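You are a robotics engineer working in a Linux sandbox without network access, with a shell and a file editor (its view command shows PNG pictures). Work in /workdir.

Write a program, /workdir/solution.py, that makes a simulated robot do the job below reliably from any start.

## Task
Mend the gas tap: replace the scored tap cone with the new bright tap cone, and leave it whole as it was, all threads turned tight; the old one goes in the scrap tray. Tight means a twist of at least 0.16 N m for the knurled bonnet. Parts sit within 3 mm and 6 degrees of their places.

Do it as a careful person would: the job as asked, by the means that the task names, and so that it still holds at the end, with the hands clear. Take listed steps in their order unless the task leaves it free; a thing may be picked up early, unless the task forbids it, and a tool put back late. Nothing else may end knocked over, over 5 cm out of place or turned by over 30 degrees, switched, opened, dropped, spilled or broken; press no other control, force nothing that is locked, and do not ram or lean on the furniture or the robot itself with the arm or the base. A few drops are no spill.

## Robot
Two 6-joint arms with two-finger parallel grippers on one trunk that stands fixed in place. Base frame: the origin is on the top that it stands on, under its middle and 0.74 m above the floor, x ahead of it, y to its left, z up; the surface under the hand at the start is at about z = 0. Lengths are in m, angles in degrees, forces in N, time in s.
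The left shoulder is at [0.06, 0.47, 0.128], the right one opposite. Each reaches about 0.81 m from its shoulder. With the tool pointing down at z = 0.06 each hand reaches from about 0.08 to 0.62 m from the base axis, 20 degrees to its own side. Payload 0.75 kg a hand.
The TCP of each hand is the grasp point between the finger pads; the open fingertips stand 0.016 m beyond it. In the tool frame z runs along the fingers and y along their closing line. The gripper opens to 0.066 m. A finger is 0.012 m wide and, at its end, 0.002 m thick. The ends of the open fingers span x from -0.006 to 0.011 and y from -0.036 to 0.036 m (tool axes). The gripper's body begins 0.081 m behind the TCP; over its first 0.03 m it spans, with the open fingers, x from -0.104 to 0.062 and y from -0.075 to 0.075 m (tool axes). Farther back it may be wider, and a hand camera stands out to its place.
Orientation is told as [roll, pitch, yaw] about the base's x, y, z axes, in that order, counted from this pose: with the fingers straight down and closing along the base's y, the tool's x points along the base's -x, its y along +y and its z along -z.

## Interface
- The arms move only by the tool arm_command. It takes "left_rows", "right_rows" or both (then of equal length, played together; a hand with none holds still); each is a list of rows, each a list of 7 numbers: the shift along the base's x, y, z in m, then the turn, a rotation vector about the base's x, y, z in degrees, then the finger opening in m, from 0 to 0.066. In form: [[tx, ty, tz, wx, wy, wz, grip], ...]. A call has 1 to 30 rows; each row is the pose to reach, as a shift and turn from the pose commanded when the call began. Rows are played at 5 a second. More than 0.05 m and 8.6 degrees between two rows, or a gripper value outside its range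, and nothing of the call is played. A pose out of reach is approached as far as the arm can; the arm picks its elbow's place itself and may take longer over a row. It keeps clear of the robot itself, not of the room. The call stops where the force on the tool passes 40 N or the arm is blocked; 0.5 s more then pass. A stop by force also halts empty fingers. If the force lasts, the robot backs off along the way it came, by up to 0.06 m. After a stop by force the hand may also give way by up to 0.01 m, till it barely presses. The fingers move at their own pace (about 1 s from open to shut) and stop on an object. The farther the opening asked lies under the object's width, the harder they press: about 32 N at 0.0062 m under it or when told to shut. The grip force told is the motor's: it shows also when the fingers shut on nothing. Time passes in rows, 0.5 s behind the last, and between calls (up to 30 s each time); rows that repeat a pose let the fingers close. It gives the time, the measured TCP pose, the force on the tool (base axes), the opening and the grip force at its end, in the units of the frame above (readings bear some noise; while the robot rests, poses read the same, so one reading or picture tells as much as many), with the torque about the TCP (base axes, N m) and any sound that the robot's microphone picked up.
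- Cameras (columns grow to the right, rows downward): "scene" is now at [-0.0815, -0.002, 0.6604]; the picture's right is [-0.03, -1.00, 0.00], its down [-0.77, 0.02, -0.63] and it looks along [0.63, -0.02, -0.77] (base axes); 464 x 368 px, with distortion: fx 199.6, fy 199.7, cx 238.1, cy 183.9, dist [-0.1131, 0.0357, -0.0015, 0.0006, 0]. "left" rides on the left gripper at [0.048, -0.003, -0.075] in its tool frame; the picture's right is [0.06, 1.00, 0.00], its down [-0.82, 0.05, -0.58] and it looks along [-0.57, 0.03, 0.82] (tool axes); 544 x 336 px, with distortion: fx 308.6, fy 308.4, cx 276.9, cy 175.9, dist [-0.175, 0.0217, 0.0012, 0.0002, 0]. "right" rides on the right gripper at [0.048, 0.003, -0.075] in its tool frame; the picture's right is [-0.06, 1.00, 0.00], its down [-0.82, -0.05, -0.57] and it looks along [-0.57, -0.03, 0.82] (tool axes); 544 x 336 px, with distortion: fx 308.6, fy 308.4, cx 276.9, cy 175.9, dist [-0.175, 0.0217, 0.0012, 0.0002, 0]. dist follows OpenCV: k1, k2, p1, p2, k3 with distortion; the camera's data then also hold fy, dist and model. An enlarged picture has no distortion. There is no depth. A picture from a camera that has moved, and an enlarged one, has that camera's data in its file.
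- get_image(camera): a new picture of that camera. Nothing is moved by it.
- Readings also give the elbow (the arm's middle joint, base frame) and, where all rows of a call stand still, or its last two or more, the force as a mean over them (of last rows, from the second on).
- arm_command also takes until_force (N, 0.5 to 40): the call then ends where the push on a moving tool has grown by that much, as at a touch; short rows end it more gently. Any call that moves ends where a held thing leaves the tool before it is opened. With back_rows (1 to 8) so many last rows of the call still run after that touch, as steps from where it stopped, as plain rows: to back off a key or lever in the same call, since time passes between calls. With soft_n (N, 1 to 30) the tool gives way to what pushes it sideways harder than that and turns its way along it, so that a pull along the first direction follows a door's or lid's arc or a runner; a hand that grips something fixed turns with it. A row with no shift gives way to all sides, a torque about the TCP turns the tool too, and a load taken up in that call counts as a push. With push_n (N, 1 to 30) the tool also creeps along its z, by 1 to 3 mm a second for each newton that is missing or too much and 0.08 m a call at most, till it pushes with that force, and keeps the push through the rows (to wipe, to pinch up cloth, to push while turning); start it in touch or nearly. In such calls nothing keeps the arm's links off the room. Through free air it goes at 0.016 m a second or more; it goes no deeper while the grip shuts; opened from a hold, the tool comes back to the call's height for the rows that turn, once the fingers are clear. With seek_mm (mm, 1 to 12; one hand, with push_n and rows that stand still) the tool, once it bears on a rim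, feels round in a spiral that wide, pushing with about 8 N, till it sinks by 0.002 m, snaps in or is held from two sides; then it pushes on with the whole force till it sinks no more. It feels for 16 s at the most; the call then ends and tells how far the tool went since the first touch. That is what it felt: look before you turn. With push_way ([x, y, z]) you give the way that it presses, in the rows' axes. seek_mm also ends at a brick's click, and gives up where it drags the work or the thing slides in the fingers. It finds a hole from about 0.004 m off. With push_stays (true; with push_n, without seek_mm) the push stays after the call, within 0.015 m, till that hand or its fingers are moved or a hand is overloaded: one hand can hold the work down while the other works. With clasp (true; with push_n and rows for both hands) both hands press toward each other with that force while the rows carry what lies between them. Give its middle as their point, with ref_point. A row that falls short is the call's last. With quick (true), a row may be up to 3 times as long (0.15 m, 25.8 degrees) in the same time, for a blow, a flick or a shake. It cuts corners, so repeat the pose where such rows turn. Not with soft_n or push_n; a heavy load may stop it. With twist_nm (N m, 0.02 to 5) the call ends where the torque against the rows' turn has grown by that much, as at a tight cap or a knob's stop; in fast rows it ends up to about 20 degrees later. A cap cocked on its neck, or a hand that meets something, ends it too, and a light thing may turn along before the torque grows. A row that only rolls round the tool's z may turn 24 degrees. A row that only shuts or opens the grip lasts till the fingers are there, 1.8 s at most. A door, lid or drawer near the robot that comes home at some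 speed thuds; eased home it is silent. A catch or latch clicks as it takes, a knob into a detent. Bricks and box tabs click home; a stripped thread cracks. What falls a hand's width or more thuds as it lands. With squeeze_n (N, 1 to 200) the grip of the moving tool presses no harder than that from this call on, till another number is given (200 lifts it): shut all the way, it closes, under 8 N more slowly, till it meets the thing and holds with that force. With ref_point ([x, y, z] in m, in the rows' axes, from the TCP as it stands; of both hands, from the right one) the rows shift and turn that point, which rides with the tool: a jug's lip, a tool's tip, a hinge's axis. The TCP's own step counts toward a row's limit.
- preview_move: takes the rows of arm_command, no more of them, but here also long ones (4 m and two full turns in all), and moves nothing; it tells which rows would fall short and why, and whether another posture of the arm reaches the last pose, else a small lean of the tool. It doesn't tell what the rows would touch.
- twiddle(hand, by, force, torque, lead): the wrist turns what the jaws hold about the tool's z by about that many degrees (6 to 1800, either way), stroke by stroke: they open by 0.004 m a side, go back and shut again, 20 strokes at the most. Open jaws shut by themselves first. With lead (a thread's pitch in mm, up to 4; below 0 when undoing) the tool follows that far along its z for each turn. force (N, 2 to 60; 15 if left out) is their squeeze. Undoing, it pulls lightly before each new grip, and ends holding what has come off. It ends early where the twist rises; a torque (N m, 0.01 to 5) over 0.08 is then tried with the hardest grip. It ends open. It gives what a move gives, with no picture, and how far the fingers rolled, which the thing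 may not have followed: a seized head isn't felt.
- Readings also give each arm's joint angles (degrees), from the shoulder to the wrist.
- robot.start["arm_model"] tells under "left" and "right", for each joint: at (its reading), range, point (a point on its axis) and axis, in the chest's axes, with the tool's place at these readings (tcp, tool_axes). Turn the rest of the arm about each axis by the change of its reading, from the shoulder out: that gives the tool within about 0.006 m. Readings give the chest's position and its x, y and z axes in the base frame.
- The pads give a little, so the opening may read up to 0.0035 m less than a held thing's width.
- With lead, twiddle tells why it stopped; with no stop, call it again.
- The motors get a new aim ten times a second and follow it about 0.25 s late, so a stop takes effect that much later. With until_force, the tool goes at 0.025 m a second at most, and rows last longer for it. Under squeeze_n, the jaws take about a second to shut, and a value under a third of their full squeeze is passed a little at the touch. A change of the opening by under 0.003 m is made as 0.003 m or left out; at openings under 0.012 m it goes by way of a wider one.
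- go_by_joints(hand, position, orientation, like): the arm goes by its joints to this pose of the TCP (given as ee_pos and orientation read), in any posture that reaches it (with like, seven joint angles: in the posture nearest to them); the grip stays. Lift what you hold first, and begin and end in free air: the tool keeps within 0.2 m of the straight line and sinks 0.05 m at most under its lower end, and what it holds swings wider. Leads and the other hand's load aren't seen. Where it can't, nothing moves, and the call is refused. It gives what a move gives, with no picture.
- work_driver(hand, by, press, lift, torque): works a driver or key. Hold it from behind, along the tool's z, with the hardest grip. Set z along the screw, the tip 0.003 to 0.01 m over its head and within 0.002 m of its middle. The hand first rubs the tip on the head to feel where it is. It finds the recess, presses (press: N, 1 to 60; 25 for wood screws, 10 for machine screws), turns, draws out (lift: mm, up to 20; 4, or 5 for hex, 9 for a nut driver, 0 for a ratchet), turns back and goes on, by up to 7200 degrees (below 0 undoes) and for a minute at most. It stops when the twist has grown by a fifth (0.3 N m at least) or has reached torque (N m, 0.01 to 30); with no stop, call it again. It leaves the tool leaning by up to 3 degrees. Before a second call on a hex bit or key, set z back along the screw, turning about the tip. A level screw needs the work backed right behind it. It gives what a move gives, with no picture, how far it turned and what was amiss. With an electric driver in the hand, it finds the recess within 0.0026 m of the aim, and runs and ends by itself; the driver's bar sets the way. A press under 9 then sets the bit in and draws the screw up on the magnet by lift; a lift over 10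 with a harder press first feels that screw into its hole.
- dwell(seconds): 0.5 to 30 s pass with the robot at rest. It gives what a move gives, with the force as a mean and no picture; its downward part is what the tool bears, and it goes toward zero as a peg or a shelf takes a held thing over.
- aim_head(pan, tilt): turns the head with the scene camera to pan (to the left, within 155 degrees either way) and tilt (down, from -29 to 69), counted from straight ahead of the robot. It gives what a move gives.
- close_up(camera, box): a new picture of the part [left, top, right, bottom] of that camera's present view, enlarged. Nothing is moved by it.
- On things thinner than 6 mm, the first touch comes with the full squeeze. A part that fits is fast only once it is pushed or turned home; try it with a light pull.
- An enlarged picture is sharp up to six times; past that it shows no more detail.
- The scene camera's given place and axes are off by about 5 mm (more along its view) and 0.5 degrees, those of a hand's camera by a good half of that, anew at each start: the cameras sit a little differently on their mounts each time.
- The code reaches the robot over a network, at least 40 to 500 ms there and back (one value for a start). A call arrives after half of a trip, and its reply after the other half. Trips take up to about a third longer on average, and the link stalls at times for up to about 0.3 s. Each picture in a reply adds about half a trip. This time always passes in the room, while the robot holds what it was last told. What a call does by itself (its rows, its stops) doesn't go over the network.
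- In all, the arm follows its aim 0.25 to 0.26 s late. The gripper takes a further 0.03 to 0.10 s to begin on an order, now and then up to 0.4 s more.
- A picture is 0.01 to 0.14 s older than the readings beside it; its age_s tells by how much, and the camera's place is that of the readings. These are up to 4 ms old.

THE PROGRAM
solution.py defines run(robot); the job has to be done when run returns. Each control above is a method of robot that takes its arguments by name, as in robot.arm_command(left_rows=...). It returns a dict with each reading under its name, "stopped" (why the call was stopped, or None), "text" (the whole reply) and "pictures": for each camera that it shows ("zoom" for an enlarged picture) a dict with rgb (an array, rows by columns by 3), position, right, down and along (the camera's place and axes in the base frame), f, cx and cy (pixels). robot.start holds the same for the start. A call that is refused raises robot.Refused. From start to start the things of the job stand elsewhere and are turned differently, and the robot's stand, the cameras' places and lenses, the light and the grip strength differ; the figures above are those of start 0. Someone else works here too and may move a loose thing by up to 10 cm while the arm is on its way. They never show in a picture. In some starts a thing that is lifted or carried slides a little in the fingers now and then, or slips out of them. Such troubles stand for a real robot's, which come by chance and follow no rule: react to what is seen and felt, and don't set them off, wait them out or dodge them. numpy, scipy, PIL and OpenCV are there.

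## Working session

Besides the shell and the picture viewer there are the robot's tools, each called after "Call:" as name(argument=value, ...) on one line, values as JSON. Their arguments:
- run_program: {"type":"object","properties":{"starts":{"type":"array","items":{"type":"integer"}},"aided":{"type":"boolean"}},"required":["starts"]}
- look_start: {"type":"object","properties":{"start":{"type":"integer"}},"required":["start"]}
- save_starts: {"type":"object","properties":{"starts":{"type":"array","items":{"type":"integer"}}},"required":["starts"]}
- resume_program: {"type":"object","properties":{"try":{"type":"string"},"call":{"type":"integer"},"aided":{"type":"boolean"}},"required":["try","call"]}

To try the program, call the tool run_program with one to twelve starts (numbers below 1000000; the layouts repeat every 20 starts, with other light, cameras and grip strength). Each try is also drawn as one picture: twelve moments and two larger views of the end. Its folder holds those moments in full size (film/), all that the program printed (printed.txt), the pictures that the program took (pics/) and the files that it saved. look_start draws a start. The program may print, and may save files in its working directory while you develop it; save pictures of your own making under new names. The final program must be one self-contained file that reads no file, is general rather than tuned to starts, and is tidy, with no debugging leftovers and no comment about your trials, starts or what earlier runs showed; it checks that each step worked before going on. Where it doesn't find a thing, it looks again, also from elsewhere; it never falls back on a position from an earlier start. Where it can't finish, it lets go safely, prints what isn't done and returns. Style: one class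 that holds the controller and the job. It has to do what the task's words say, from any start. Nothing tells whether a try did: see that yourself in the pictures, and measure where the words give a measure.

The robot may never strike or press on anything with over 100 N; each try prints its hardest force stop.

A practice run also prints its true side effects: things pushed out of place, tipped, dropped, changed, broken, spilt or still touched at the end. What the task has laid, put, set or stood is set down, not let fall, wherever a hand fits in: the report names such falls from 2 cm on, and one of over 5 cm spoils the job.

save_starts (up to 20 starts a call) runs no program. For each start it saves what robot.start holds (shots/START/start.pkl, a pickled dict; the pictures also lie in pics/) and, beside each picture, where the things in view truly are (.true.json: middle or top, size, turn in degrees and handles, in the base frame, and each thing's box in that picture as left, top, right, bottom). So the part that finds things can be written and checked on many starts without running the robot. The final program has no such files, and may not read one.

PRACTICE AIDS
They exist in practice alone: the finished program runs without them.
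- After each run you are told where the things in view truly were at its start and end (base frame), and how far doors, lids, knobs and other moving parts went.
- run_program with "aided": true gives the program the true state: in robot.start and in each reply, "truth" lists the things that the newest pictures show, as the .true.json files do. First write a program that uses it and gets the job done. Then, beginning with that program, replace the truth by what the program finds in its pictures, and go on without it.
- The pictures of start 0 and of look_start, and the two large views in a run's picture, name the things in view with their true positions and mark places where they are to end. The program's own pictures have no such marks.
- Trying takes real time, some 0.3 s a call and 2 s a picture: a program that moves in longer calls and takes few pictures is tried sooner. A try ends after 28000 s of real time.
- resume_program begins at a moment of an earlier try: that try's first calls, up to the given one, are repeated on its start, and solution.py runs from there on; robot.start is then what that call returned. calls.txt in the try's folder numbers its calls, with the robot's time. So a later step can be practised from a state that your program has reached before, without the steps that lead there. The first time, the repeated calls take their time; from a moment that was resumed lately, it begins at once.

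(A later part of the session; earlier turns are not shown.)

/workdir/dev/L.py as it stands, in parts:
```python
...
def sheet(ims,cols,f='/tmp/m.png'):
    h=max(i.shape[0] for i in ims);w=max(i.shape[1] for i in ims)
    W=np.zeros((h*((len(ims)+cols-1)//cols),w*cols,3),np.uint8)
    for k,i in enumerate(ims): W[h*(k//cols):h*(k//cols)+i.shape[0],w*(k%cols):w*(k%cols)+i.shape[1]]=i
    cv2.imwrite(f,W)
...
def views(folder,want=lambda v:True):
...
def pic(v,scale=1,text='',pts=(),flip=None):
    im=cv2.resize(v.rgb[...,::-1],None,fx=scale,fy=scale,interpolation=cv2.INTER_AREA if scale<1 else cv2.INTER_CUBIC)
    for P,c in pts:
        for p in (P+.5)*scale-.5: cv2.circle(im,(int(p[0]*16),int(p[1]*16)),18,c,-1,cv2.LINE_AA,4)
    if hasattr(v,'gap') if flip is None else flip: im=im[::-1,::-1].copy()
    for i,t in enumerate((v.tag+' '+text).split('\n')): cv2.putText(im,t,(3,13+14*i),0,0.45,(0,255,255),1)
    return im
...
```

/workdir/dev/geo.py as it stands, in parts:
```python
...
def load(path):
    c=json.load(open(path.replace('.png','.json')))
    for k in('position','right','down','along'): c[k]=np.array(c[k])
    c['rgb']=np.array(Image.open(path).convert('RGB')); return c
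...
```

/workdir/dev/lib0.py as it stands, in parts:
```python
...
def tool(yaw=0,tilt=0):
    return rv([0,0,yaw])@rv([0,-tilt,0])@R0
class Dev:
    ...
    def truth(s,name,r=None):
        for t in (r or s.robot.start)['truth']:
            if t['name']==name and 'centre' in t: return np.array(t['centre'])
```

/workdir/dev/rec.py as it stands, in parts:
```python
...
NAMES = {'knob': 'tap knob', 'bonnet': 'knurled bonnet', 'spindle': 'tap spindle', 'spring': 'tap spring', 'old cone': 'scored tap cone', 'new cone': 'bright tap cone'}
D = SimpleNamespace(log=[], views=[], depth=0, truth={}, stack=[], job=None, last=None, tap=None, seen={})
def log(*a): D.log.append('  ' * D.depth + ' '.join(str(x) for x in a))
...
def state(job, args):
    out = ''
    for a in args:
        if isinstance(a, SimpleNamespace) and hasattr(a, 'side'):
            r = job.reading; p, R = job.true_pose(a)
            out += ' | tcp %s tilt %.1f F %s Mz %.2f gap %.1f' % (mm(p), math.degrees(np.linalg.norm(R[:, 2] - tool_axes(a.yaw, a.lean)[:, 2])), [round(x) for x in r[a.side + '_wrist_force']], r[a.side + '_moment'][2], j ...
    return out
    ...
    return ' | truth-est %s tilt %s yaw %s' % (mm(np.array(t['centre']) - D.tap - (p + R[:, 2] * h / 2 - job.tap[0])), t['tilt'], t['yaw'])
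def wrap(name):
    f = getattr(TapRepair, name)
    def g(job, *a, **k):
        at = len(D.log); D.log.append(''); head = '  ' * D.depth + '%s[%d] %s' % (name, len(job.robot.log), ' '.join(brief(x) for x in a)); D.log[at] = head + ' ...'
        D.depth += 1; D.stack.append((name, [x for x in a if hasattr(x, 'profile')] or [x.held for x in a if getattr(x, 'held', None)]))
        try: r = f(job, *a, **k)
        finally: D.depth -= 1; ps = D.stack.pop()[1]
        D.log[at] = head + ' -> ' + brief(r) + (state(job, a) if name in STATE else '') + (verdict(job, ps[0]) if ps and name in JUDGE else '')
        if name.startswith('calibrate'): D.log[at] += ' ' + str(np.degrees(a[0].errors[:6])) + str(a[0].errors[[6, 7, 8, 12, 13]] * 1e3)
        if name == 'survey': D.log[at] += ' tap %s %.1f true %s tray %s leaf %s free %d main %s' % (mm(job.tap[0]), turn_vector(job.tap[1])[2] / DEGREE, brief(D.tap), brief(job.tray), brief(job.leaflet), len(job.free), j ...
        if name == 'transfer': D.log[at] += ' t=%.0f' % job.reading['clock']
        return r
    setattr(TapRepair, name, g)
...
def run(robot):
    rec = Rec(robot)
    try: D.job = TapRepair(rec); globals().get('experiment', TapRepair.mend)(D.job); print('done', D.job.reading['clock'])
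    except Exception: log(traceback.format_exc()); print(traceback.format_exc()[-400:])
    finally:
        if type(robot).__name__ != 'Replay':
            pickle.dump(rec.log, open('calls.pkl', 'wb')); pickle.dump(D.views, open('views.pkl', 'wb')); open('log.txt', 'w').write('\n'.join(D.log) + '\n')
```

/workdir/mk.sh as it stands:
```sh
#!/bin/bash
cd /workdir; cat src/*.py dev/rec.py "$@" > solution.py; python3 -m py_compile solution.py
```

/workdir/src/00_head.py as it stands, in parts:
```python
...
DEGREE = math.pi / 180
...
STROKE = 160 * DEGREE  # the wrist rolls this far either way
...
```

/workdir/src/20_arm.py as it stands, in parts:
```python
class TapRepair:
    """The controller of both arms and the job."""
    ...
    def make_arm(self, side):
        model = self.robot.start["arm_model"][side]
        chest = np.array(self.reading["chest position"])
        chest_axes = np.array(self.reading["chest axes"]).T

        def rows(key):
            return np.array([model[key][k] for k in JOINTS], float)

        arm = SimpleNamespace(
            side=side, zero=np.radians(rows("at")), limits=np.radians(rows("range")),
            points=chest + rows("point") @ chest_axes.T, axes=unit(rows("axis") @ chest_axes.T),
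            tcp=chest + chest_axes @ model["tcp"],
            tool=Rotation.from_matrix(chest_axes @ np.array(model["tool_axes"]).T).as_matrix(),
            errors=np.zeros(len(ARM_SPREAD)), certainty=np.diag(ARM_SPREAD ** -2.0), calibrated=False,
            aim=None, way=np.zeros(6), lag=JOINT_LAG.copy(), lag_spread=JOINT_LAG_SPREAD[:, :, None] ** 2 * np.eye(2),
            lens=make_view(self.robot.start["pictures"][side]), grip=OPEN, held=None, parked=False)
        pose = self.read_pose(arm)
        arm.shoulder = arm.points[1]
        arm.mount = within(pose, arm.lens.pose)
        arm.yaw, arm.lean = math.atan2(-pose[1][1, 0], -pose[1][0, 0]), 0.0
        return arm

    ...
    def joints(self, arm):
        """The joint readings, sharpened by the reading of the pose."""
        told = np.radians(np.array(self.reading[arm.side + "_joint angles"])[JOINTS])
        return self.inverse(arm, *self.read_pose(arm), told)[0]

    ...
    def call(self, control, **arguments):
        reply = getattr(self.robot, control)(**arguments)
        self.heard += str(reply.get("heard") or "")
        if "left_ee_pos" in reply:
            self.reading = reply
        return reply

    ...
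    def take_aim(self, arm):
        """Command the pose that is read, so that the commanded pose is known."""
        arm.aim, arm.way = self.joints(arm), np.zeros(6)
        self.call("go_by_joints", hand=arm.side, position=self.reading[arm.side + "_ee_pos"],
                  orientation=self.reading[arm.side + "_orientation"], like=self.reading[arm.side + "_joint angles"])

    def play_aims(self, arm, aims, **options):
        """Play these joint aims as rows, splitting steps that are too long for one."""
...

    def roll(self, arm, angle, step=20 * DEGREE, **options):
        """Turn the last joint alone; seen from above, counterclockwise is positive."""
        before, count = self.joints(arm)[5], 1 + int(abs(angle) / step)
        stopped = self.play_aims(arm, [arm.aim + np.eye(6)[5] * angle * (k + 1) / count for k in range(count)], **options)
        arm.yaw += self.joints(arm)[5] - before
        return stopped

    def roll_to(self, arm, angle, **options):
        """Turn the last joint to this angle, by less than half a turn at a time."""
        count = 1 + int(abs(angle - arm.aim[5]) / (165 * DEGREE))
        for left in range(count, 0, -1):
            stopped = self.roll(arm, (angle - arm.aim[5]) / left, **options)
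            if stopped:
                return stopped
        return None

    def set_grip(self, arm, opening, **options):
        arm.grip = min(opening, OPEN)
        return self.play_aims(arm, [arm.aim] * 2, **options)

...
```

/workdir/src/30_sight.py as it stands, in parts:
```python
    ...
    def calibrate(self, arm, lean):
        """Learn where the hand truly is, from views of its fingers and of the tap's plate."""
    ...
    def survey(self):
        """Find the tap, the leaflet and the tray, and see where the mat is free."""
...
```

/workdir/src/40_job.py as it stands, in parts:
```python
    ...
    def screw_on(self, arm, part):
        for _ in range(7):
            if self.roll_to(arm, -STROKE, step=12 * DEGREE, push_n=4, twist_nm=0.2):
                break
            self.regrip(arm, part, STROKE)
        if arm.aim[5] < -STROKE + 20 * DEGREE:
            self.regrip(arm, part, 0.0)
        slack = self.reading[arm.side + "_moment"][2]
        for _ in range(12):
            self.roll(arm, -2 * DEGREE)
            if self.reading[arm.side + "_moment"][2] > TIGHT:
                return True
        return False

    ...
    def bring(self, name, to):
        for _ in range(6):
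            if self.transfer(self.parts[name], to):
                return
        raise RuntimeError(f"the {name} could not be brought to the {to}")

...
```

Call:
run_program(starts=[0,1,2,9], aided=true)

```text
start 0: the program ran to its end; ended at 802 s after 598 calls; force stops 0; side effects: none; picture: runs/026_start0/film.png
truly, at the start (base frame, m): bright tap cone middle [0.42, 0.033, 0.024], turned -86.0 degrees; knurled bonnet middle [0.33, 0.05, 0.079], turned -90.0 degrees; tap knob middle [0.33, 0.05, 0.127], turned -90.0 degrees; scrap tray top [0.313, -0.21, 0.006], turned -57.0 degrees; scrap tray middle [0.313, -0.21, 0.018], turned -57.0 degrees; leaflet middle [0.564, 0.106, 0.133], turned -92.0 degrees
truly, at the end (base frame, m): tap spindle middle [0.33, 0.05, 0.106], turned -90.0 degrees; knurled bonnet middle [0.33, 0.05, 0.08], turned 100.0 degrees; tap knob middle [0.33, 0.05, 0.128], turned -84.0 degrees; scored tap cone middle [0.318, -0.206, 0.03], turned -106.0 degrees; scrap tray top [0.313, -0.21, 0.006], turned -57.0 degrees; scrap tray middle [0.313, -0.21, 0.018], turned -57.0 degrees
done 801.5

start 1: the program ran to its end; ended at 87 s after 89 calls; force stops 0; side effects: none; picture: runs/026_start1/film.png
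truly, at the start (base frame, m): bright tap cone middle [0.51, -0.07, 0.024], turned -59.0 degrees; knurled bonnet middle [0.38, -0.1, 0.079], turned -90.0 degrees; tap knob middle [0.38, -0.1, 0.127], turned -90.0 degrees; scrap tray top [0.401, -0.329, 0.006], turned -80.0 degrees; scrap tray middle [0.401, -0.329, 0.018], turned -80.0 degrees; leaflet middle [0.663, -0.11, 0.133], turned -87.0 degrees
truly, at the end (base frame, m): bright tap cone middle [0.51, -0.07, 0.024], turned -59.0 degrees; tap spindle middle [0.381, -0.1, 0.106], turned -90.0 degrees; knurled bonnet middle [0.38, -0.1, 0.079], turned -90.0 degrees; tap knob middle [0.249, -0.032, 0.011], turned -73.0 degrees; scrap tray top [0.401, -0.329, 0.006], turned -80.0 degrees; scrap tray middle [0.401, -0.329, 0.018], turned -80.0 degrees; leaflet middle [0.663, -0.11, 0.133], turned -87.0 degrees
ap[0][:2], self.tcp(arm)[2]], arm.yaw, 0.0))
    ~~~~~~~~~^^^^^^^^^^^^^^^^^^^^^^^^^^^^^^^^^^^^^^^^^^^^^^^^^^^^^^^^^^^^^^^
  File "solution.py", line 616, in move
    return self.follow(arm, poses)
           ~~~~~~~~~~~^^^^^^^^^^^^
  File "solution.py", line 584, in follow
    raise RuntimeError(f"a place is out of the {arm.side} arm's reach")
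RuntimeError: a place is out of the right arm's reach

start 2: the program ran to its end; ended at 84 s after 88 calls; force stops 0; side effects: none; picture: runs/026_start2/film.png
truly, at the start (base frame, m): bright tap cone middle [0.312, 0.092, 0.024], turned 94.0 degrees; knurled bonnet middle [0.28, -0.05, 0.079], turned -90.0 degrees; tap knob middle [0.28, -0.05, 0.127], turned -90.0 degrees; scrap tray top [0.317, -0.316, 0.006], turned -85.0 degrees; scrap tray middle [0.317, -0.316, 0.018], turned -85.0 degrees; leaflet middle [0.536, -0.022, 0.133], turned -82.0 degrees
truly, at the end (base frame, m): bright tap cone middle [0.312, 0.092, 0.024], turned 94.0 degrees; tap spindle middle [0.28, -0.05, 0.106], turned -90.0 degrees; knurled bonnet middle [0.28, -0.05, 0.079], turned -90.0 degrees; tap knob middle [0.156, -0.133, 0.011], turned -19.0 degrees; scrap tray top [0.317, -0.316, 0.006], turned -85.0 degrees; leaflet middle [0.536, -0.022, 0.133], turned -82.0 degrees; scrap tray middle [0.317, -0.316, 0.018], turned -85.0 degrees
ap[0][:2], self.tcp(arm)[2]], arm.yaw, 0.0))
    ~~~~~~~~~^^^^^^^^^^^^^^^^^^^^^^^^^^^^^^^^^^^^^^^^^^^^^^^^^^^^^^^^^^^^^^^
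  File "solution.py", line 616, in move
    return self.follow(arm, poses)
           ~~~~~~~~~~~^^^^^^^^^^^^
  File "solution.py", line 584, in follow
    raise RuntimeError(f"a place is out of the {arm.side} arm's reach")
RuntimeError: a place is out of the right arm's reach

start 9: the program ran to its end; ended at 694 s after 553 calls; force stops 0; side effects: none; picture: runs/026_start9/film.png
truly, at the start (base frame, m): bright tap cone middle [0.212, 0.16, 0.024], turned 60.0 degrees; knurled bonnet middle [0.33, 0.0, 0.079], turned -90.0 degrees; tap knob middle [0.33, 0.0, 0.127], turned -90.0 degrees; scrap tray top [0.316, -0.194, 0.006], turned -97.0 degrees; scrap tray middle [0.316, -0.194, 0.018], turned -97.0 degrees; leaflet middle [0.605, 0.013, 0.133], turned -92.0 degrees
truly, at the end (base frame, m): tap spindle middle [0.331, 0.0, 0.106], turned -89.0 degrees; knurled bonnet middle [0.33, 0.0, 0.08], turned 96.0 degrees; tap knob middle [0.331, -0.001, 0.128], turned -89.0 degrees; scored tap cone middle [0.32, -0.193, 0.03], turned -103.0 degrees; scrap tray top [0.316, -0.194, 0.006], turned -97.0 degrees; scrap tray middle [0.316, -0.194, 0.018], turned -97.0 degrees
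done 694.3
```

```bash
cd /workdir; grep -v '^ *\.match\|^ *\.align\|calibrate_' runs/026_start0/log.txt | cut -c1-190 | sed -n '12,400p' | grep -v 'roll\[\|slide\[' | head -190
```

```text
transfer[27] knob table -> True t=92
  plan[27] knob [(230.0,160.0,0.0) (190.0,10.0,0.0) (200.0,120.0,0.0)] -> plan left c0.7 lean0 yaw-57>14 (230.0,160.0,0.0)
  approach[27] l knob -0.99 0 -> True
    measure[28] l knob -> True | truth-est (0.6,-0.7,0.8) tilt 0 yaw -90.0
      .fit_part fit 0.90/113
    measure[36] l knob -> True | truth-est (0.6,-0.6,0.7) tilt 0 yaw -90.0
      .fit_part fit 0.83/104
  shut_on[37] l knob -> True | tcp (336.0,51.0,136.0) tilt 0.5 F [2, -3, -1] Mz -0.04 gap 34.2
  lift[38] l knob -> True
      !! call 39 t 54.1  pop
    check_hold[44] l -> True | truth-est (0.8,-2.1,1.1) tilt 1 yaw -89.0
  carry[45] l (230.0,160.0,0.0) 0.24 -> True | tcp (232.5,158.4,87.7) tilt 0.3 F [0, -1, 3] Mz -0.03 gap 33.9
    check_hold[46] l -> True | truth-est (2.5,1.1,-0.0) tilt 0 yaw -19.0
  spot_is_free[47] l (230.0,160.0,0.0) mat -> True
  lower[48] l (230.0,160.0,0.0) 0.24 -> -0.0011 | tcp (232.5,160.5,19.6) tilt 0.2 F [1, -1, 10] Mz -0.01 gap 33.9
    press[63] l 2 -> None | tcp (232.5,160.5,19.6) tilt 0.2 F [1, -1, 10] Mz -0.01 gap 33.9
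  let_go[65] l table -> None | tcp (233.2,159.3,19.6) tilt 0.4 F [1, -4, 0] Mz -0.01 gap 63.9
  measure[72] l knob -> True | truth-est (0.9,0.5,1.0) tilt 0 yaw -19.0
    .fit_part fit 0.94/119
transfer[73] bonnet table -> True t=224
  plan[73] bonnet [(190.0,10.0,0.0) (180.0,70.0,0.0) (130.0,140.0,0.0)] -> plan left c0.0 lean0 yaw-57>-74 (190.0,10.0,0.0)
  approach[73] l bonnet -0.99 0 -> True
    measure[74] l bonnet -> True | truth-est (0.6,-0.7,0.3) tilt 0 yaw -90.0
      .fit_part fit 0.73/91
    measure[82] l bonnet -> True | truth-est (0.8,-0.7,-0.1) tilt 0 yaw -90.0
      .fit_part fit 0.76/96
  unscrew[83] l bonnet -> None | tcp (334.5,50.9,92.9) tilt 0.3 F [0, -1, 0] Mz 0.03 gap 38.1
    regrip[83] l bonnet -2.79 -> None | tcp (335.1,51.4,88.0) tilt 0.2 F [-2, 1, -1] Mz -0.13 gap 39.0
      shut_on[88] l bonnet -> True | tcp (335.1,51.4,88.0) tilt 0.2 F [-2, 1, -1] Mz -0.13 gap 39.0
    regrip[91] l bonnet -2.79 -> None | tcp (334.8,52.1,90.1) tilt 0.2 F [-5, 7, 1] Mz 0.00 gap 39.0
      shut_on[97] l bonnet -> True | tcp (334.8,52.1,90.1) tilt 0.2 F [-5, 7, 1] Mz 0.00 gap 39.0
    regrip[100] l bonnet -2.79 -> None | tcp (334.8,51.8,91.0) tilt 0.3 F [0, -1, -1] Mz -0.02 gap 39.0
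      shut_on[106] l bonnet -> True | tcp (334.8,51.8,91.0) tilt 0.3 F [0, -1, -1] Mz -0.02 gap 39.0
    regrip[109] l bonnet -2.79 -> None | tcp (335.2,51.8,92.4) tilt 0.1 F [0, 0, 0] Mz 0.01 gap 38.7
      shut_on[115] l bonnet -> True | tcp (335.2,51.8,92.4) tilt 0.1 F [0, 0, 0] Mz 0.01 gap 38.7
  lift[118] l bonnet -> True
    check_hold[134] l -> True | truth-est (0.3,0.3,0.8) tilt 0 yaw 91.0
  carry[136] l (190.0,10.0,0.0) -1.3 -> True | tcp (190.0,10.9,94.5) tilt 0.2 F [0, -1, 3] Mz 0.04 gap 38.1
    check_hold[137] l -> True | truth-est (0.3,-0.0,-0.6) tilt 1 yaw -89.0
  spot_is_free[138] l (190.0,10.0,0.0) mat -> True
  lower[139] l (190.0,10.0,0.0) -1.3 -> -0.000363 | tcp (190.0,10.3,28.0) tilt 0.3 F [0, 1, 8] Mz -0.02 gap 38.1
    press[153] l 2 -> None | tcp (190.0,10.3,28.0) tilt 0.3 F [0, 1, 8] Mz -0.02 gap 38.1
  let_go[155] l table -> None | tcp (190.1,9.9,28.1) tilt 0.4 F [2, -4, -1] Mz -0.03 gap 66.0
  measure[164] l bonnet -> True | truth-est (1.0,0.6,-0.2) tilt 0 yaw -89.0
    .fit_part fit 0.81/102
transfer[165] spindle table -> True t=276
  plan[165] spindle [(130.0,140.0,0.0) (250.0,260.0,0.0) (150.0,100.0,0.0)] -> plan left c0.0 lean0 yaw-57>-78 (130.0,140.0,0.0)
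  approach[165] l spindle -0.99 0 -> True
    measure[166] l spindle -> True | truth-est (0.1,-0.8,0.6) tilt 0 yaw -90.0
      .fit_part fit 0.76/76
    measure[175] l spindle -> True | truth-est (0.2,-1.1,0.9) tilt 0 yaw -90.0
      .fit_part fit 0.84/83
  shut_on[176] l spindle -> True | tcp (337.8,49.8,120.9) tilt 0.6 F [0, -1, 0] Mz 0.00 gap 6.6
  lift[177] l spindle -> True
    check_hold[182] l -> True | truth-est (0.6,-1.2,1.7) tilt 1 yaw -90.0
  carry[183] l (130.0,140.0,0.0) -1.36 -> True | tcp (129.9,134.2,103.6) tilt 0.4 F [1, -1, 3] Mz 0.00 gap 6.6
    check_hold[184] l -> True | truth-est (1.6,2.3,0.2) tilt 0 yaw -111.0
  spot_is_free[185] l (130.0,140.0,0.0) mat -> True
  lower[186] l (130.0,140.0,0.0) -1.36 -> 1.2e-06 | tcp (130.9,135.5,38.8) tilt 0.2 F [0, -1, 3] Mz -0.04 gap 6.6
    press[199] l 2 -> None | tcp (130.9,135.5,38.8) tilt 0.2 F [0, -1, 3] Mz -0.04 gap 6.6
  let_go[201] l table -> None | tcp (131.4,134.7,38.9) tilt 0.4 F [-1, -2, 0] Mz 0.00 gap 35.4
  measure[208] l spindle -> True | truth-est (1.4,1.9,0.2) tilt 0 yaw -112.0
    .fit_part fit 0.80/79
transfer[209] spring table -> True t=335
  plan[209] spring [(250.0,260.0,0.0) (290.0,330.0,0.0) (330.0,340.0,0.0)] -> plan left c0.0 lean0 yaw-57>-48 (250.0,260.0,0.0)
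  approach[209] l spring -0.99 0 -> True
    measure[210] l spring -> False | truth-est (0.0,0.0,0.5) tilt 0 yaw -90.0
      .fit_part fit 0.54/28
    measure[218] l spring -> True | truth-est (-0.8,1.0,0.8) tilt 0 yaw -90.0
      .fit_part fit 0.56/29
  shut_on[219] l spring -> True | tcp (335.7,50.5,87.0) tilt 0.1 F [0, 1, 0] Mz -0.01 gap 16.5
  lift[220] l spring -> True
    check_hold[228] l -> True | truth-est (-1.2,1.4,1.1) tilt 0 yaw -90.0
  carry[229] l (250.0,260.0,0.0) -0.835 -> True | tcp (248.0,259.8,82.8) tilt 0.1 F [0, -1, 4] Mz -0.02 gap 16.5
    check_hold[230] l -> True | truth-est (0.9,1.8,0.0) tilt 0 yaw -81.0
  spot_is_free[231] l (250.0,260.0,0.0) mat -> True
  lower[232] l (250.0,260.0,0.0) -0.835 -> -0.000718 | tcp (250.2,259.4,16.6) tilt 0.4 F [0, -1, 6] Mz -0.03 gap 16.5
    press[246] l 2 -> None | tcp (250.2,259.4,16.6) tilt 0.4 F [0, -1, 6] Mz -0.03 gap 16.5
  let_go[248] l table -> None | tcp (249.8,258.6,16.7) tilt 0.5 F [1, -2, -2] Mz 0.02 gap 44.4
  measure[255] l spring -> True | truth-est (1.4,0.9,1.0) tilt 0 yaw -80.0
    .fit_part fit 0.71/37
transfer[256] old cone tray -> True t=420
  find_tray[258] v -> True
  plan[258] old cone [(321.0,-207.0,6.0) (307.4,-186.0,6.0) (334.6,-228.0,6.0)] -> plan right c2.5 lean12 yaw62>45 (321.0,-207.0,6.0)
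  calibrate[258] r 0.209 -> None [ 1.52  0.33  0.3  -5.52 -1.19  1.61][-4.88  2.   -1.32  0.77  3.5 ]
  approach[270] r old cone 1.09 0.209 -> True
    measure[271] r old cone -> True | truth-est (0.1,1.2,-0.1) tilt 0 yaw -90.0
      .fit_part fit 0.69/57
    measure[283] r old cone -> True | truth-est (0.7,1.1,0.3) tilt 0 yaw -90.0
      .fit_part fit 0.81/67
  shut_on[284] r old cone -> True | tcp (333.8,51.5,93.0) tilt 0.2 F [2, 4, 0] Mz 0.05 gap 9.9
  lift[285] r old cone -> True
    check_hold[293] r -> True | truth-est (0.2,1.9,0.3) tilt 1 yaw -89.0
  carry[294] r (321.0,-207.0,6.0) 0.789 -> True | tcp (320.8,-205.3,122.8) tilt 0.6 F [0, 1, 2] Mz 0.00 gap 9.9
    check_hold[295] r -> True | truth-est (0.1,2.3,-0.6) tilt 0 yaw -107.0
  spot_is_free[296] r (321.0,-207.0,6.0) mat -> True
  lower[297] r (321.0,-207.0,6.0) 0.789 -> -0.00134 | tcp (320.7,-206.7,53.9) tilt 0.2 F [1, 0, 6] Mz 0.01 gap 9.9
    press[312] r 2 -> None | tcp (320.7,-206.7,53.9) tilt 0.2 F [1, 0, 6] Mz 0.01 gap 9.9
  let_go[314] r tray -> None | tcp (322.0,-206.4,54.2) tilt 0.3 F [0, 1, -2] Mz -0.01 gap 38.7
  measure[321] r old cone -> True | truth-est (1.0,2.6,0.7) tilt 0 yaw -106.0
    .fit_part fit 0.76/64
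transfer[322] new cone tap -> False t=451
  plan[322] new cone [(334.6,51.9,44.0)] -> plan left c1.8 lean12 yaw-5>-57 (334.6,51.9,44.0)
  approach[322] l new cone -0.0849 0.209 -> True
    sight[324] l new cone -> True | truth-est (0.1,-1.3,0.1) tilt 0 yaw -86.0
      .spot_part [[0.646 (424.4,36.2,-0.1)] [0.112 (426.6,-20.3,0.0)] [0.0985 (404.4,44.3,0.0)] [0.0932 (429.2,94.3,-0.0)] [0.0823 (450.0,9.1,0.1)]]
    measure[326] l new cone -> True | truth-est (-0.4,-1.5,0.3) tilt 0 yaw -86.0
      .fit_part fit 0.75/63
    measure[334] l new cone -> True | truth-est (-0.4,-1.7,0.4) tilt 0 yaw -86.0
      .fit_part fit 0.75/63
  shut_on[335] l new cone -> False | tcp (425.8,38.5,42.1) tilt 0.1 F [5, -6, 0] Mz 0.03 gap 20.4
transfer[343] new cone tap -> True t=503
  plan[343] new cone [(334.6,51.9,44.0)] -> plan left c1.8 lean12 yaw-5>-57 (334.6,51.9,44.0)
  approach[343] l new cone -0.0855 0.209 -> True
    sight[344] l new cone -> True | truth-est (0.1,-1.6,0.0) tilt 0 yaw -83.0
      .spot_part [[0.646 (424.5,37.6,-0.0)] [0.0966 (431.9,95.8,0.0)] [0.0915 (405.0,43.2,-0.0)] [0.0857 (429.4,-22.5,0.0)]]
    measure[346] l new cone -> True | truth-est (0.1,-2.1,-0.2) tilt 0 yaw -83.0
      .fit_part fit 0.74/62
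    measure[356] l new cone -> True | truth-est (0.2,-2.0,0.2) tilt 0 yaw -83.0
      .fit_part fit 0.80/67
  shut_on[357] l new cone -> True | tcp (424.0,37.6,49.2) tilt 0.3 F [-2, 3, 1] Mz -0.05 gap 9.9
  lift[358] l new cone -> True
    check_hold[365] l -> True | truth-est (-0.3,-1.4,0.3) tilt 1 yaw -83.0
  carry[366] l (334.6,51.9,44.0) -0.99 -> True | tcp (334.6,54.9,132.3) tilt 0.4 F [6, -9, 0] Mz 0.02 gap 9.9
    check_hold[367] l -> True | truth-est (0.6,-0.8,0.1) tilt 1 yaw -135.0
  lower[368] l (334.6,51.9,44.0) -0.99 -> -0.000305 | tcp (334.1,51.8,93.2) tilt 0.3 F [-1, 2, 9] Mz 0.00 gap 9.9
    press[377] l 2 -> None | tcp (334.1,51.8,93.2) tilt 0.3 F [-1, 2, 9] Mz 0.00 gap 9.9
  let_go[379] l tap -> None | tcp (334.2,50.5,93.9) tilt 0.3 F [3, -4, 1] Mz 0.02 gap 38.7
  measure[387] l new cone -> True | truth-est (0.5,-0.7,-0.5) tilt 0 yaw -135.0
    .fit_part fit 0.78/65
transfer[388] spring tap -> False t=511
  plan[388] spring [(334.6,51.9,70.0)] -> plan left c0.0 lean0 yaw-48>-57 (334.6,51.9,70.0)
  approach[388] l spring -0.838 0 -> False
    sight[389] l spring -> True | truth-est (0.6,1.3,0.5) tilt 0 yaw -80.0
      .spot_part [[0.703 (249.9,259.6,-0.0)] [0.206 (376.4,120.9,-0.0)] [0.168 (306.4,275.8,-0.1)] [0.146 (312.7,227.1,0.0)]]
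    measure[391] l spring -> False | truth-est (0.6,1.3,0.5) tilt 0 yaw -80.0
      .fit_part fit 0.42/22
transfer[392] spring tap -> True t=560
  plan[392] spring [(334.6,51.9,70.0)] -> plan left c0.0 lean0 yaw-48>-57 (334.6,51.9,70.0)
  approach[392] l spring -0.836 0 -> True
    sight[393] l spring -> True | truth-est (0.8,1.2,0.5) tilt 0 yaw -80.0
      .spot_part [[0.766 (249.8,259.7,-0.0)] [0.234 (308.2,227.9,0.0)] [0.222 (376.3,121.1,-0.1)] [0.185 (306.1,275.8,-0.0)]]
    measure[395] l spring -> True | truth-est (1.9,0.7,0.4) tilt 0 yaw -80.0
      .fit_part fit 0.67/35
    measure[405] l spring -> True | truth-est (1.9,0.7,0.1) tilt 0 yaw -80.0
      .fit_part fit 0.69/36
  shut_on[406] l spring -> True | tcp (249.9,258.8,19.0) tilt 0.0 F [2, -1, 1] Mz 0.02 gap 15.9
  lift[407] l spring -> True
    check_hold[410] l -> True | truth-est (1.2,1.8,0.1) tilt 0 yaw -72.0
  carry[411] l (334.6,51.9,70.0) -0.99 -> True | tcp (335.0,54.0,113.0) tilt 1.5 F [-6, 9, -2] Mz 0.00 gap 15.9
    check_hold[412] l -> True | truth-est (-0.3,0.1,-1.0) tilt 2 yaw -81.0
  lower[413] l (334.6,51.9,70.0) -0.99 -> -0.000729 | tcp (335.0,49.6,87.9) tilt 0.1 F [0, 1, 7] Mz 0.01 gap 15.9
    press[418] l 2 -> None | tcp (335.0,49.6,87.9) tilt 0.1 F [0, 1, 7] Mz 0.01 gap 15.9
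  let_go[420] l tap -> None | tcp (334.9,49.5,88.1) tilt 0.1 F [1, -2, 1] Mz -0.01 gap 45.0
  measure[428] l spring -> True | truth-est (-0.1,1.2,1.5) tilt 0 yaw -80.0
    .fit_part fit 0.56/29
transfer[429] spindle tap -> True t=608
  plan[429] spindle [(334.6,51.9,83.0)] -> plan left c0.0 lean0 yaw-78>-57 (334.6,51.9,83.0)
  approach[429] l spindle -1.36 0 -> True
    sight[430] l spindle -> True | truth-est (1.5,1.5,0.0) tilt 0 yaw -112.0
      .spot_part [[0.882 (130.1,140.4,-0.0)] [0.235 (53.6,11.0,0.1)] [0.0589 (62.0,56.9,-0.0)] [0.0485 (263.2,252.0,0.0)] [0.0472 (125.8,163.5,0.0)]]
    measure[432] l spindle -> True | truth-est (1.5,1.7,0.4) tilt 0 yaw -112.0
      .fit_part fit 0.80/80
    measure[443] l spindle -> True | truth-est (1.7,1.7,1.0) tilt 0 yaw -112.0
      .fit_part fit 0.74/74
  shut_on[444] l spindle -> True | tcp (129.8,138.5,36.8) tilt 0.4 F [1, -1, 0] Mz 0.02 gap 6.6
  lift[445] l spindle -> True
    check_hold[449] l -> True | truth-est (1.7,2.0,1.0) tilt 0 yaw -112.0
  carry[450] l (334.6,51.9,83.0) -0.99 -> True | tcp (335.1,53.4,135.6) tilt 1.1 F [-7, 9, -3] Mz 0.00 gap 6.6
    check_hold[451] l -> True | truth-est (0.4,-1.2,1.2) tilt 1 yaw -91.0
  lower[452] l (334.6,51.9,83.0) -0.99 -> -0.00142 | tcp (334.7,50.8,119.4) tilt 0.4 F [-1, 1, 5] Mz 0.02 gap 6.6
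    press[456] l 2 -> None | tcp (334.7,50.8,119.4) tilt 0.4 F [-1, 1, 5] Mz 0.02 gap 6.6
  let_go[458] l tap -> None | tcp (334.8,50.5,120.0) tilt 0.5 F [-3, 5, -2] Mz 0.02 gap 35.4
  measure[466] l spindle -> True | truth-est (0.1,-0.6,1.1) tilt 0 yaw -91.0
    .fit_part fit 0.83/83
transfer[467] bonnet tap -> True t=743
  plan[467] bonnet [(334.6,51.9,60.0)] -> plan left c0.0 lean0 yaw-74>-57 (334.6,51.9,60.0)
  approach[467] l bonnet -1.3 0 -> True
    sight[468] l bonnet -> True | truth-est (1.1,0.8,-0.6) tilt 0 yaw -89.0
      .spot_part [[0.907 (190.5,8.1,0.1)] [0.138 (52.4,29.3,0.1)] [0.13 (283.2,104.7,0.0)]]
    measure[470] l bonnet -> True | truth-est (0.9,0.8,0.1) tilt 0 yaw -89.0
      .fit_part fit 0.75/94
    measure[481] l bonnet -> True | truth-est (1.1,0.6,0.1) tilt 0 yaw -89.0
      .fit_part fit 0.80/101
  shut_on[482] l bonnet -> True | tcp (190.4,8.3,27.2) tilt 0.2 F [-1, 0, 0] Mz 0.00 gap 38.1
  lift[483] l bonnet -> True
    check_hold[489] l -> True | truth-est (1.0,0.7,0.9) tilt 0 yaw -89.0
  carry[491] l (334.6,51.9,60.0) -0.99 -> True | tcp (333.6,53.0,170.3) tilt 0.3 F [-3, 3, -1] Mz 0.00 gap 38.1
    check_hold[492] l -> True | truth-est (1.0,-1.1,-1.0) tilt 1 yaw -71.0
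  lower[494] l (334.6,51.9,64.5) 1.85 -> -0.000826 | tcp (334.2,52.2,91.5) tilt 0.2 F [-1, 1, 8] Mz 0.00 gap 38.1
```

```bash
cd /workdir; python3 - <<'E'
import pickle
S=pickle.load(open('shots/0/start.pkl','rb'))
print(S['arm_model']['right']['axis'])
E
grep -v '^ *\.match\|^ *\.align\|calibrate_' runs/026_start0/log.txt | cut -c1-190 | sed -n '/^transfer.467/,$p' | grep -v 'slide\[' | tail -n +19; grep -h '^transfer\|!!' runs/026_start9/log.txt
```

```text
[[0.0, 0.0, 1.0], [-0.7985, 0.602, 0.0], [0.0, 0.0, 0.0], [-0.7985, 0.602, 0.0], [0.5757, 0.7636, 0.2924], [-0.7989, 0.6015, 0.0023], [-0.0103, -0.0098, -0.9999]]
  screw_on[512] l bonnet -> True | tcp (334.8,52.7,89.4) tilt 0.4 F [0, 1, 5] Mz 0.28 gap 39.3
    roll[512] l -2.78 -> None | tcp (333.9,52.7,90.7) tilt 0.2 F [-1, 1, 8] Mz 0.01 gap 38.1
    roll[514] l -2.79 -> None | tcp (334.4,52.4,89.8) tilt 0.0 F [-1, 2, 8] Mz 0.04 gap 38.1
    regrip[516] l bonnet 2.79 -> None | tcp (334.4,51.6,91.4) tilt 0.1 F [-1, 1, 0] Mz 0.03 gap 39.3
      roll[518] l 2.79 -> None | tcp (334.6,51.6,90.9) tilt 0.1 F [1, -1, 0] Mz -0.01 gap 53.1
      roll[519] l 2.79 -> None | tcp (334.8,51.7,91.0) tilt 0.2 F [1, -2, 1] Mz 0.01 gap 53.1
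      shut_on[522] l bonnet -> True | tcp (334.4,51.6,91.4) tilt 0.1 F [-1, 1, 0] Mz 0.03 gap 39.3
    roll[523] l -2.79 -> None | tcp (335.6,50.7,89.1) tilt 0.9 F [0, 1, 7] Mz 0.03 gap 38.4
    roll[525] l -2.81 -> None | tcp (332.2,53.5,87.9) tilt 0.4 F [-1, 2, 8] Mz 0.07 gap 38.1
    regrip[527] l bonnet 2.79 -> None | tcp (334.5,50.6,90.0) tilt 0.2 F [1, -2, 0] Mz 0.00 gap 39.0
      roll[529] l 2.79 -> None | tcp (332.3,54.0,88.8) tilt 0.5 F [-2, 4, -2] Mz 0.00 gap 53.1
      roll[530] l 2.79 -> None | tcp (332.7,53.6,89.7) tilt 0.4 F [1, -2, 1] Mz 0.00 gap 53.1
      shut_on[533] l bonnet -> True | tcp (334.5,50.6,90.0) tilt 0.2 F [1, -2, 0] Mz 0.00 gap 39.0
    roll[534] l -2.78 -> None | tcp (333.8,52.9,88.6) tilt 0.1 F [4, -6, 12] Mz 0.06 gap 38.1
    roll[536] l -2.79 -> None | tcp (334.5,52.1,87.5) tilt 0.3 F [-1, 1, 9] Mz 0.04 gap 38.1
    regrip[538] l bonnet 2.79 -> None | tcp (334.0,52.0,90.4) tilt 0.2 F [-1, 1, -1] Mz -0.02 gap 39.3
      roll[540] l 2.79 -> None | tcp (334.4,52.1,88.7) tilt 0.4 F [-1, 2, 0] Mz -0.03 gap 53.1
      roll[541] l 2.79 -> None | tcp (334.9,51.9,88.9) tilt 0.5 F [0, 0, 0] Mz 0.00 gap 53.1
      shut_on[544] l bonnet -> True | tcp (334.0,52.0,90.4) tilt 0.2 F [-1, 1, -1] Mz -0.02 gap 39.3
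    roll[545] l -2.78 -> stopped in row 11 (left hand): the torque grew by the amount asked; the commanded pose is now the measured one | tcp (334.8,52.7,89.4) tilt 0.4 F [0, 1, 8] Mz -0.08 
      !! call 545 t 730.2 stopped in row 11 (left hand): the torque grew by the amount asked; the commanded pose is now the measured one 
    roll[547] l -0.0349 -> None | tcp (334.8,52.7,89.4) tilt 0.4 F [0, 1, 5] Mz 0.28 gap 39.3
  let_go[548] l tap -> None | tcp (334.9,52.6,89.6) tilt 0.2 F [0, 1, -1] Mz -0.03 gap 66.0
  roll[556] l -1.03 -> None | tcp (334.9,52.7,126.2) tilt 0.1 F [0, -4, -3] Mz -0.02 gap 66.0
  measure[557] l bonnet -> True | truth-est (0.7,-0.8,0.8) tilt 0 yaw 100.0
    .fit_part fit 0.78/97
transfer[558] knob tap -> True t=796
  plan[558] knob [(334.6,51.9,116.0)] -> plan left c0.7 lean0 yaw14>-57 (334.6,51.9,116.0)
  approach[558] l knob 0.246 0 -> True
    sight[559] l knob -> True | truth-est (1.6,0.8,0.0) tilt 0 yaw -19.0
      .spot_part [[0.742 (231.0,161.2,-0.0)] [0.157 (216.1,160.8,0.0)] [0.0301 (251.8,166.5,-0.0)] [0.0251 (230.2,141.1,0.0)] [0.0196 (233.3,183.6,-0.0)]]
    measure[561] l knob -> True | truth-est (1.1,0.3,0.9) tilt 0 yaw -19.0
      .fit_part fit 0.92/116
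    measure[572] l knob -> True | truth-est (0.9,0.3,0.7) tilt 0 yaw -19.0
      .fit_part fit 0.82/102
  shut_on[573] l knob -> True | tcp (233.9,163.4,18.5) tilt 0.3 F [3, -4, 0] Mz 0.00 gap 33.9
  lift[574] l knob -> True
    check_hold[577] l -> True | truth-est (0.4,0.7,1.4) tilt 0 yaw -18.0
  carry[578] l (334.6,51.9,116.0) -0.99 -> True | tcp (333.6,51.7,153.5) tilt 1.2 F [-4, 5, -1] Mz 0.01 gap 33.9
    check_hold[579] l -> True | truth-est (0.4,-0.2,0.7) tilt 2 yaw -89.0
  lower[580] l (334.6,51.9,116.0) -0.99 -> 0.000366 | tcp (336.2,49.6,135.6) tilt 0.7 F [-1, 1, 5] Mz 0.01 gap 33.9
    press[584] l 2 -> None | tcp (336.2,49.6,135.6) tilt 0.7 F [-1, 1, 5] Mz 0.01 gap 33.9
  press[586] l 14 -> None | tcp (337.1,47.7,133.9) tilt 1.5 F [-2, 1, 11] Mz 0.03 gap 33.0
  let_go[588] l tap -> None | tcp (336.8,47.7,134.4) tilt 1.6 F [1, -3, 0] Mz 0.00 gap 63.9
  measure[597] l knob -> True | truth-est (0.0,-0.3,0.6) tilt 0 yaw -84.0
    .fit_part fit 0.83/104
transfer[27] knob table -> True t=86
      !! call 41 t 51.8  pop
transfer[75] bonnet table -> True t=212
transfer[170] spindle table -> True t=260
transfer[213] spring table -> True t=313
transfer[260] old cone tray -> True t=388
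transfer[322] new cone tap -> True t=432
transfer[359] spring tap -> True t=478
transfer[395] spindle tap -> True t=524
transfer[436] bonnet tap -> True t=642
      !! call 503 t 632.9 stopped in row 14 (left hand): the torque grew by the amount asked; the commanded pose is now the measured one 
transfer[514] knob tap -> True t=689
```

```bash
cd /workdir; python3 - <<'E'
p='src/20_arm.py'; s=open(p).read()
old=s[s.index("    def roll(self, arm"):s.index("    def set_grip(")]
new='''    def wrist(self, arm):
        """The aim of the last joint; seen from above, counterclockwise is positive."""
        return arm.sense * arm.aim[5]

    def roll(self, arm, angle, step=20 * DEGREE, **options):
        """Turn the last joint alone to this angle, by less than half a turn in a call."""
        for left in range(1 + int(abs(angle - self.wrist(arm)) / (165 * DEGREE)), 0, -1):
            before, change = self.joints(arm)[5], np.eye(6)[5] * arm.sense * (angle - self.wrist(arm)) / left
            count = 1 + int(abs(change[5]) / step)
            stopped = self.play_aims(arm, [arm.aim + change * (k + 1) / count for k in range(count)], **options)
            arm.yaw += arm.sense * (self.joints(arm)[5] - before)
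            if stopped:
                return stopped
        return None

'''
s=s.replace(old,new)
s=s.replace("        arm.shoulder = arm.points[1]\n","        arm.shoulder, arm.sense = arm.points[1], -np.sign(arm.axes[5] @ arm.tool[:, 2])\n")
open(p,'w').write(s)
p='src/40_job.py'; s=open(p).read()
s=s.replace("roll_to(","roll(").replace("arm.aim[5] < -STROKE","self.wrist(arm) < -STROKE").replace("self.roll(arm, -2 * DEGREE)","self.roll(arm, self.wrist(arm) - 2 * DEGREE)").replace("        slack = self.reading[arm.side + \"_moment\"][2]\n","")
open(p,'w').write(s)
p='dev/rec.py'; s=open(p).read()
s=s.replace("        D.depth += 1; D.stack","        if name in ('transfer', 'lower', 'approach', 'lift', 'lost', 'carry', 'screw_on', 'press'): checkpoint(job)\n        D.depth += 1; D.stack")
s=s.replace("def wrap(name):",'''def checkpoint(job):
    for v in [job.head] + [a.lens for a in job.arms]: v.image = v.clear = None; v.tints = {}
    D.states[len(job.robot.log) - 1 + D.base] = pickle.dumps(({k: x for k, x in vars(job).items() if k not in ('robot', 'reading')}, D.tap))
def wrap(name):''')
s=s.replace("tap=None, seen={})","tap=None, seen={}, states={}, base=0)")
s=s.replace("len(job.robot.log), ' '.join","len(job.robot.log) + D.base, ' '.join")
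s=s.replace("    try: D.job = TapRepair(rec); globals()","""    try:
        if 'STATE_BLOB' in globals():
            import base64, zlib; D.job = TapRepair.__new__(TapRepair); d, D.tap = pickle.loads(zlib.decompress(base64.b64decode(STATE_BLOB))); vars(D.job).update(d, robot=rec, reading=robot.start); D.base = STATE_CALL
            if 'left_ee_pos' not in robot.start: D.job.call('dwell', seconds=0.5)
        else: D.job = TapRepair(rec)
        globals()""")
s=s.replace("pickle.dump(D.views,","pickle.dump(D.states, open('states.pkl', 'wb')); pickle.dump(D.views,")
open(p,'w').write(s)
E
cat > dev/state.py <<'E'
# state.py FOLDER CALL -> writes dev/blob.py with the job's state after that call
import pickle,sys,base64,zlib
S=pickle.load(open(sys.argv[1]+'/states.pkl','rb')); c=int(sys.argv[2])
assert c in S, sorted(S)
open('/workdir/dev/blob.py','w').write('STATE_CALL = %d\nSTATE_BLOB = %r\n'%(c,base64.b64encode(zlib.compress(S[c]))))
E
cat > dev/x2.py <<'E'
def experiment(job):
    for arm in job.arms: job.take_aim(arm)
    job.survey(); job.calibrate(job.main, 0.0)
    for k in range(2):
        job.bring('knob', 'table'); job.bring('knob', 'tap')
E
./mk.sh dev/x2.py
```

```text
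(no output)
```

Call:
run_program(starts=[0,1], aided=true)

```text
start 0: the program ran to its end; ended at 251 s after 193 calls; force stops 0; side effects: none; picture: runs/027_start0/film.png
truly, at the start (base frame, m): bright tap cone middle [0.42, 0.033, 0.024], turned -86.0 degrees; knurled bonnet middle [0.33, 0.05, 0.079], turned -90.0 degrees; tap knob middle [0.33, 0.05, 0.127], turned -90.0 degrees; scrap tray top [0.313, -0.21, 0.006], turned -57.0 degrees; scrap tray middle [0.313, -0.21, 0.018], turned -57.0 degrees; leaflet middle [0.564, 0.106, 0.133], turned -92.0 degrees
truly, at the end (base frame, m): bright tap cone middle [0.42, 0.033, 0.024], turned -86.0 degrees; tap spindle middle [0.33, 0.05, 0.106], turned -90.0 degrees; knurled bonnet middle [0.33, 0.05, 0.079], turned -90.0 degrees; tap knob middle [0.33, 0.05, 0.128], turned -5.0 degrees; scrap tray top [0.313, -0.21, 0.006], turned -57.0 degrees; leaflet middle [0.564, 0.106, 0.133], turned -92.0 degrees; scrap tray middle [0.313, -0.21, 0.018], turned -57.0 degrees
done 250.0

start 1: the program ran to its end; ended at 126 s after 132 calls; force stops 0; side effects: none; picture: runs/027_start1/film.png
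truly, at the start (base frame, m): bright tap cone middle [0.51, -0.07, 0.024], turned -59.0 degrees; knurled bonnet middle [0.38, -0.1, 0.079], turned -90.0 degrees; tap knob middle [0.38, -0.1, 0.127], turned -90.0 degrees; scrap tray top [0.401, -0.329, 0.006], turned -80.0 degrees; scrap tray middle [0.401, -0.329, 0.018], turned -80.0 degrees; leaflet middle [0.663, -0.11, 0.133], turned -87.0 degrees
truly, at the end (base frame, m): bright tap cone middle [0.51, -0.07, 0.024], turned -59.0 degrees; knurled bonnet middle [0.38, -0.1, 0.079], turned -90.0 degrees; tap knob middle [0.38, -0.1, 0.127], turned -90.0 degrees; scrap tray top [0.401, -0.329, 0.006], turned -80.0 degrees; scrap tray middle [0.401, -0.329, 0.018], turned -80.0 degrees
 in g
    try: r = f(job, *a, **k)
             ~^^^^^^^^^^^^^^
  File "solution.py", line 1098, in transfer
    return self.lost(arm, part)
           ~~~~~~~~~^^^^^^^^^^^
  File "solution.py", line 1207, in g
    try: r = f(job, *a, **k)
             ~^^^^^^^^^^^^^^
  File "solution.py", line 1128, in lost
    raise RuntimeError(f"the {part.name} was dropped")
RuntimeError: the knob was dropped
```

```bash
cd /workdir; grep -v '^ *\.match\|^ *\.align\|calibrate_' runs/027_start1/log.txt | cut -c1-220 | sed -n '/^transfer/,$p' | tail -n 42 | head -32; grep 'transfer\|!!\|press' runs/027_start0/log.txt; cd dev; python3 - <<'E'
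from L import *
V=views('../runs/027_start1')
sheet([pic(v,0.7,' '.join(v.stack[-1:])) for v in V[-12:]],4)
for v in V[-10:]: print(v.tag,v.truth.get('tap knob'))
E
```

```text
  plan[109] knob [(250.0,-30.0,0.0) (250.0,-170.0,0.0) (280.0,-210.0,0.0)] -> plan right c0.0 lean0 yaw49>67 (250.0,-30.0,0.0)
  approach[109] r knob 0.855 0 -> True
    measure[110] r knob -> True | truth-est (0.7,-0.0,0.3) tilt 0 yaw -90.0
      .fit_part fit 0.85/106
    slide[111] r (384.0,-97.2,136.7) -> None | tcp (384.0,-97.9,137.2) tilt 0.1 F [3, 3, 4] Mz -0.01 gap 63.8
    measure[120] r knob -> True | truth-est (0.5,-0.5,0.2) tilt 0 yaw -90.0
      .fit_part fit 0.79/99
  shut_on[121] r knob -> True | tcp (384.1,-97.3,136.6) tilt 0.2 F [4, 5, 2] Mz 0.00 gap 35.0
  lift[122] r knob -> False
    slide[122] r (384.1,-97.3,157.8) -> blocked | tcp (383.5,-97.9,137.3) tilt 0.0 F [-4, -7, -15] Mz -0.02 gap 35.0
  lost[123] r knob ...
    search[125] knob -> False
      .spot_part [[0.176 (492.6,-126.0,-0.1)] [0.107 (488.2,-116.0,0.1)] [0.0862 (455.1,-244.1,-0.1)]]
      .spot_part [[0.24 (359.5,-398.7,0.0)] [0.157 (333.6,-280.8,0.0)] [0.151 (346.4,-267.3,0.0)] [0.123 (353.8,-363.8,0.0)] [0.0582 (316.8,-264.9,0.1)]]
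      .spot_part []
      .spot_part []
      .spot_part [[0.206 (454.3,-257.9,-0.0)] [0.196 (331.8,-269.5,0.0)] [0.176 (492.5,-126.0,-0.1)] [0.134 (361.0,-405.2,-0.0)] [0.0743 (472.2,-263.3,0.0)] [0.0666 (492.2,-401.7,0.0)]]
      .spot_part [[0.152 (492.2,-125.8,-0.1)] [0.107 (465.5,-109.9,-0.0)] [0.0477 (513.6,-122.3,0.0)] [0.0463 (473.8,-129.1,0.1)] [0.0411 (491.7,-108.1,0.0)] [0.0313 (514.0,-100.0,0.0)]]
      .spot_part []
Traceback (most recent call last):
  File "solution.py", line 1247, in run
    globals().get('experiment', TapRepair.mend)(D.job); print('done', D.job.reading['clock'])
    ~~~~~~~~~~~~~~~~~~~~~~~~~~~~~~~~~~~~~~~~~~~^^^^^^^
  File "solution.py", line 1256, in experiment
    job.bring('knob', 'table'); job.bring('knob', 'tap')
    ~~~~~~~~~^^^^^^^^^^^^^^^^^
  File "solution.py", line 1133, in bring
    if self.transfer(self.parts[name], to):
       ~~~~~~~~~~~~~^^^^^^^^^^^^^^^^^^^^^^
  File "solution.py", line 1207, in g
    try: r = f(job, *a, **k)
             ~^^^^^^^^^^^^^^
transfer[21] knob table -> True t=86
      !! call 32 t 48.4  pop
    press[56] l 2 -> None | tcp (231.0,161.1,21.2) tilt 0.4 F [1, -2, 3] Mz 0.04 gap 34.5
transfer[66] knob tap -> True t=137
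    press[92] l 2 -> None | tcp (336.4,50.5,138.2) tilt 0.5 F [-1, 2, 6] Mz -0.01 gap 34.2
  press[94] l 14 -> None | tcp (336.5,49.2,136.7) tilt 1.3 F [0, -1, 9] Mz -0.02 gap 34.2
    !! call 94 t 126.5  snap
transfer[105] knob table -> True t=189
      !! call 118 t 152.5  pop
    press[141] l 2 -> None | tcp (232.1,160.2,21.3) tilt 0.0 F [0, -1, 7] Mz -0.03 gap 34.5
transfer[151] knob tap -> False t=196
transfer[155] knob tap -> False t=200
transfer[157] knob tap -> True t=250
    press[180] l 2 -> None | tcp (336.2,49.9,138.1) tilt 0.5 F [-1, 1, 5] Mz 0.02 gap 34.8
  press[182] l 14 -> None | tcp (336.5,49.5,137.6) tilt 1.1 F [-1, 1, 10] Mz 0.04 gap 34.8
027s1#110 {'name': 'tap knob', 'centre': [0.38, -0.1, 0.127], 'size': [0.036, 0.036, 0.022], 'yaw': -90.0, 'tilt': 0, 'foot_top_z': [0.116, 0.138]}
027s1#120 {'name': 'tap knob', 'centre': [0.38, -0.1, 0.127], 'size': [0.036, 0.036, 0.022], 'yaw': -90.0, 'tilt': 0, 'foot_top_z': [0.116, 0.138]}
027s1#124 {'name': 'tap knob', 'centre': [0.38, -0.1, 0.127], 'size': [0.036, 0.036, 0.022], 'yaw': -90.0, 'tilt': 0, 'foot_top_z': [0.116, 0.138]}
027s1#126 {'name': 'tap knob', 'centre': [0.38, -0.1, 0.127], 'size': [0.036, 0.036, 0.022], 'yaw': -90.0, 'tilt': 0, 'foot_top_z': [0.116, 0.138]}
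027s1#127 {'name': 'tap knob', 'centre': [0.38, -0.1, 0.127], 'size': [0.036, 0.036, 0.022], 'yaw': -90.0, 'tilt': 0, 'foot_top_z': [0.116, 0.138]}
027s1#128 {'name': 'tap knob', 'centre': [0.38, -0.1, 0.127], 'size': [0.036, 0.036, 0.022], 'yaw': -90.0, 'tilt': 0, 'foot_top_z': [0.116, 0.138]}
027s1#129 {'name': 'tap knob', 'centre': [0.38, -0.1, 0.127], 'size': [0.036, 0.036, 0.022], 'yaw': -90.0, 'tilt': 0, 'foot_top_z': [0.116, 0.138]}
027s1#130 {'name': 'tap knob', 'centre': [0.38, -0.1, 0.127], 'size': [0.036, 0.036, 0.022], 'yaw': -90.0, 'tilt': 0, 'foot_top_z': [0.116, 0.138]}
027s1#131 {'name': 'tap knob', 'centre': [0.38, -0.1, 0.127], 'size': [0.036, 0.036, 0.022], 'yaw': -90.0, 'tilt': 0, 'foot_top_z': [0.116, 0.138]}
027s1#132 {'name': 'tap knob', 'centre': [0.38, -0.1, 0.127], 'size': [0.036, 0.036, 0.022], 'yaw': -90.0, 'tilt': 0, 'foot_top_z': [0.116, 0.138]}
```

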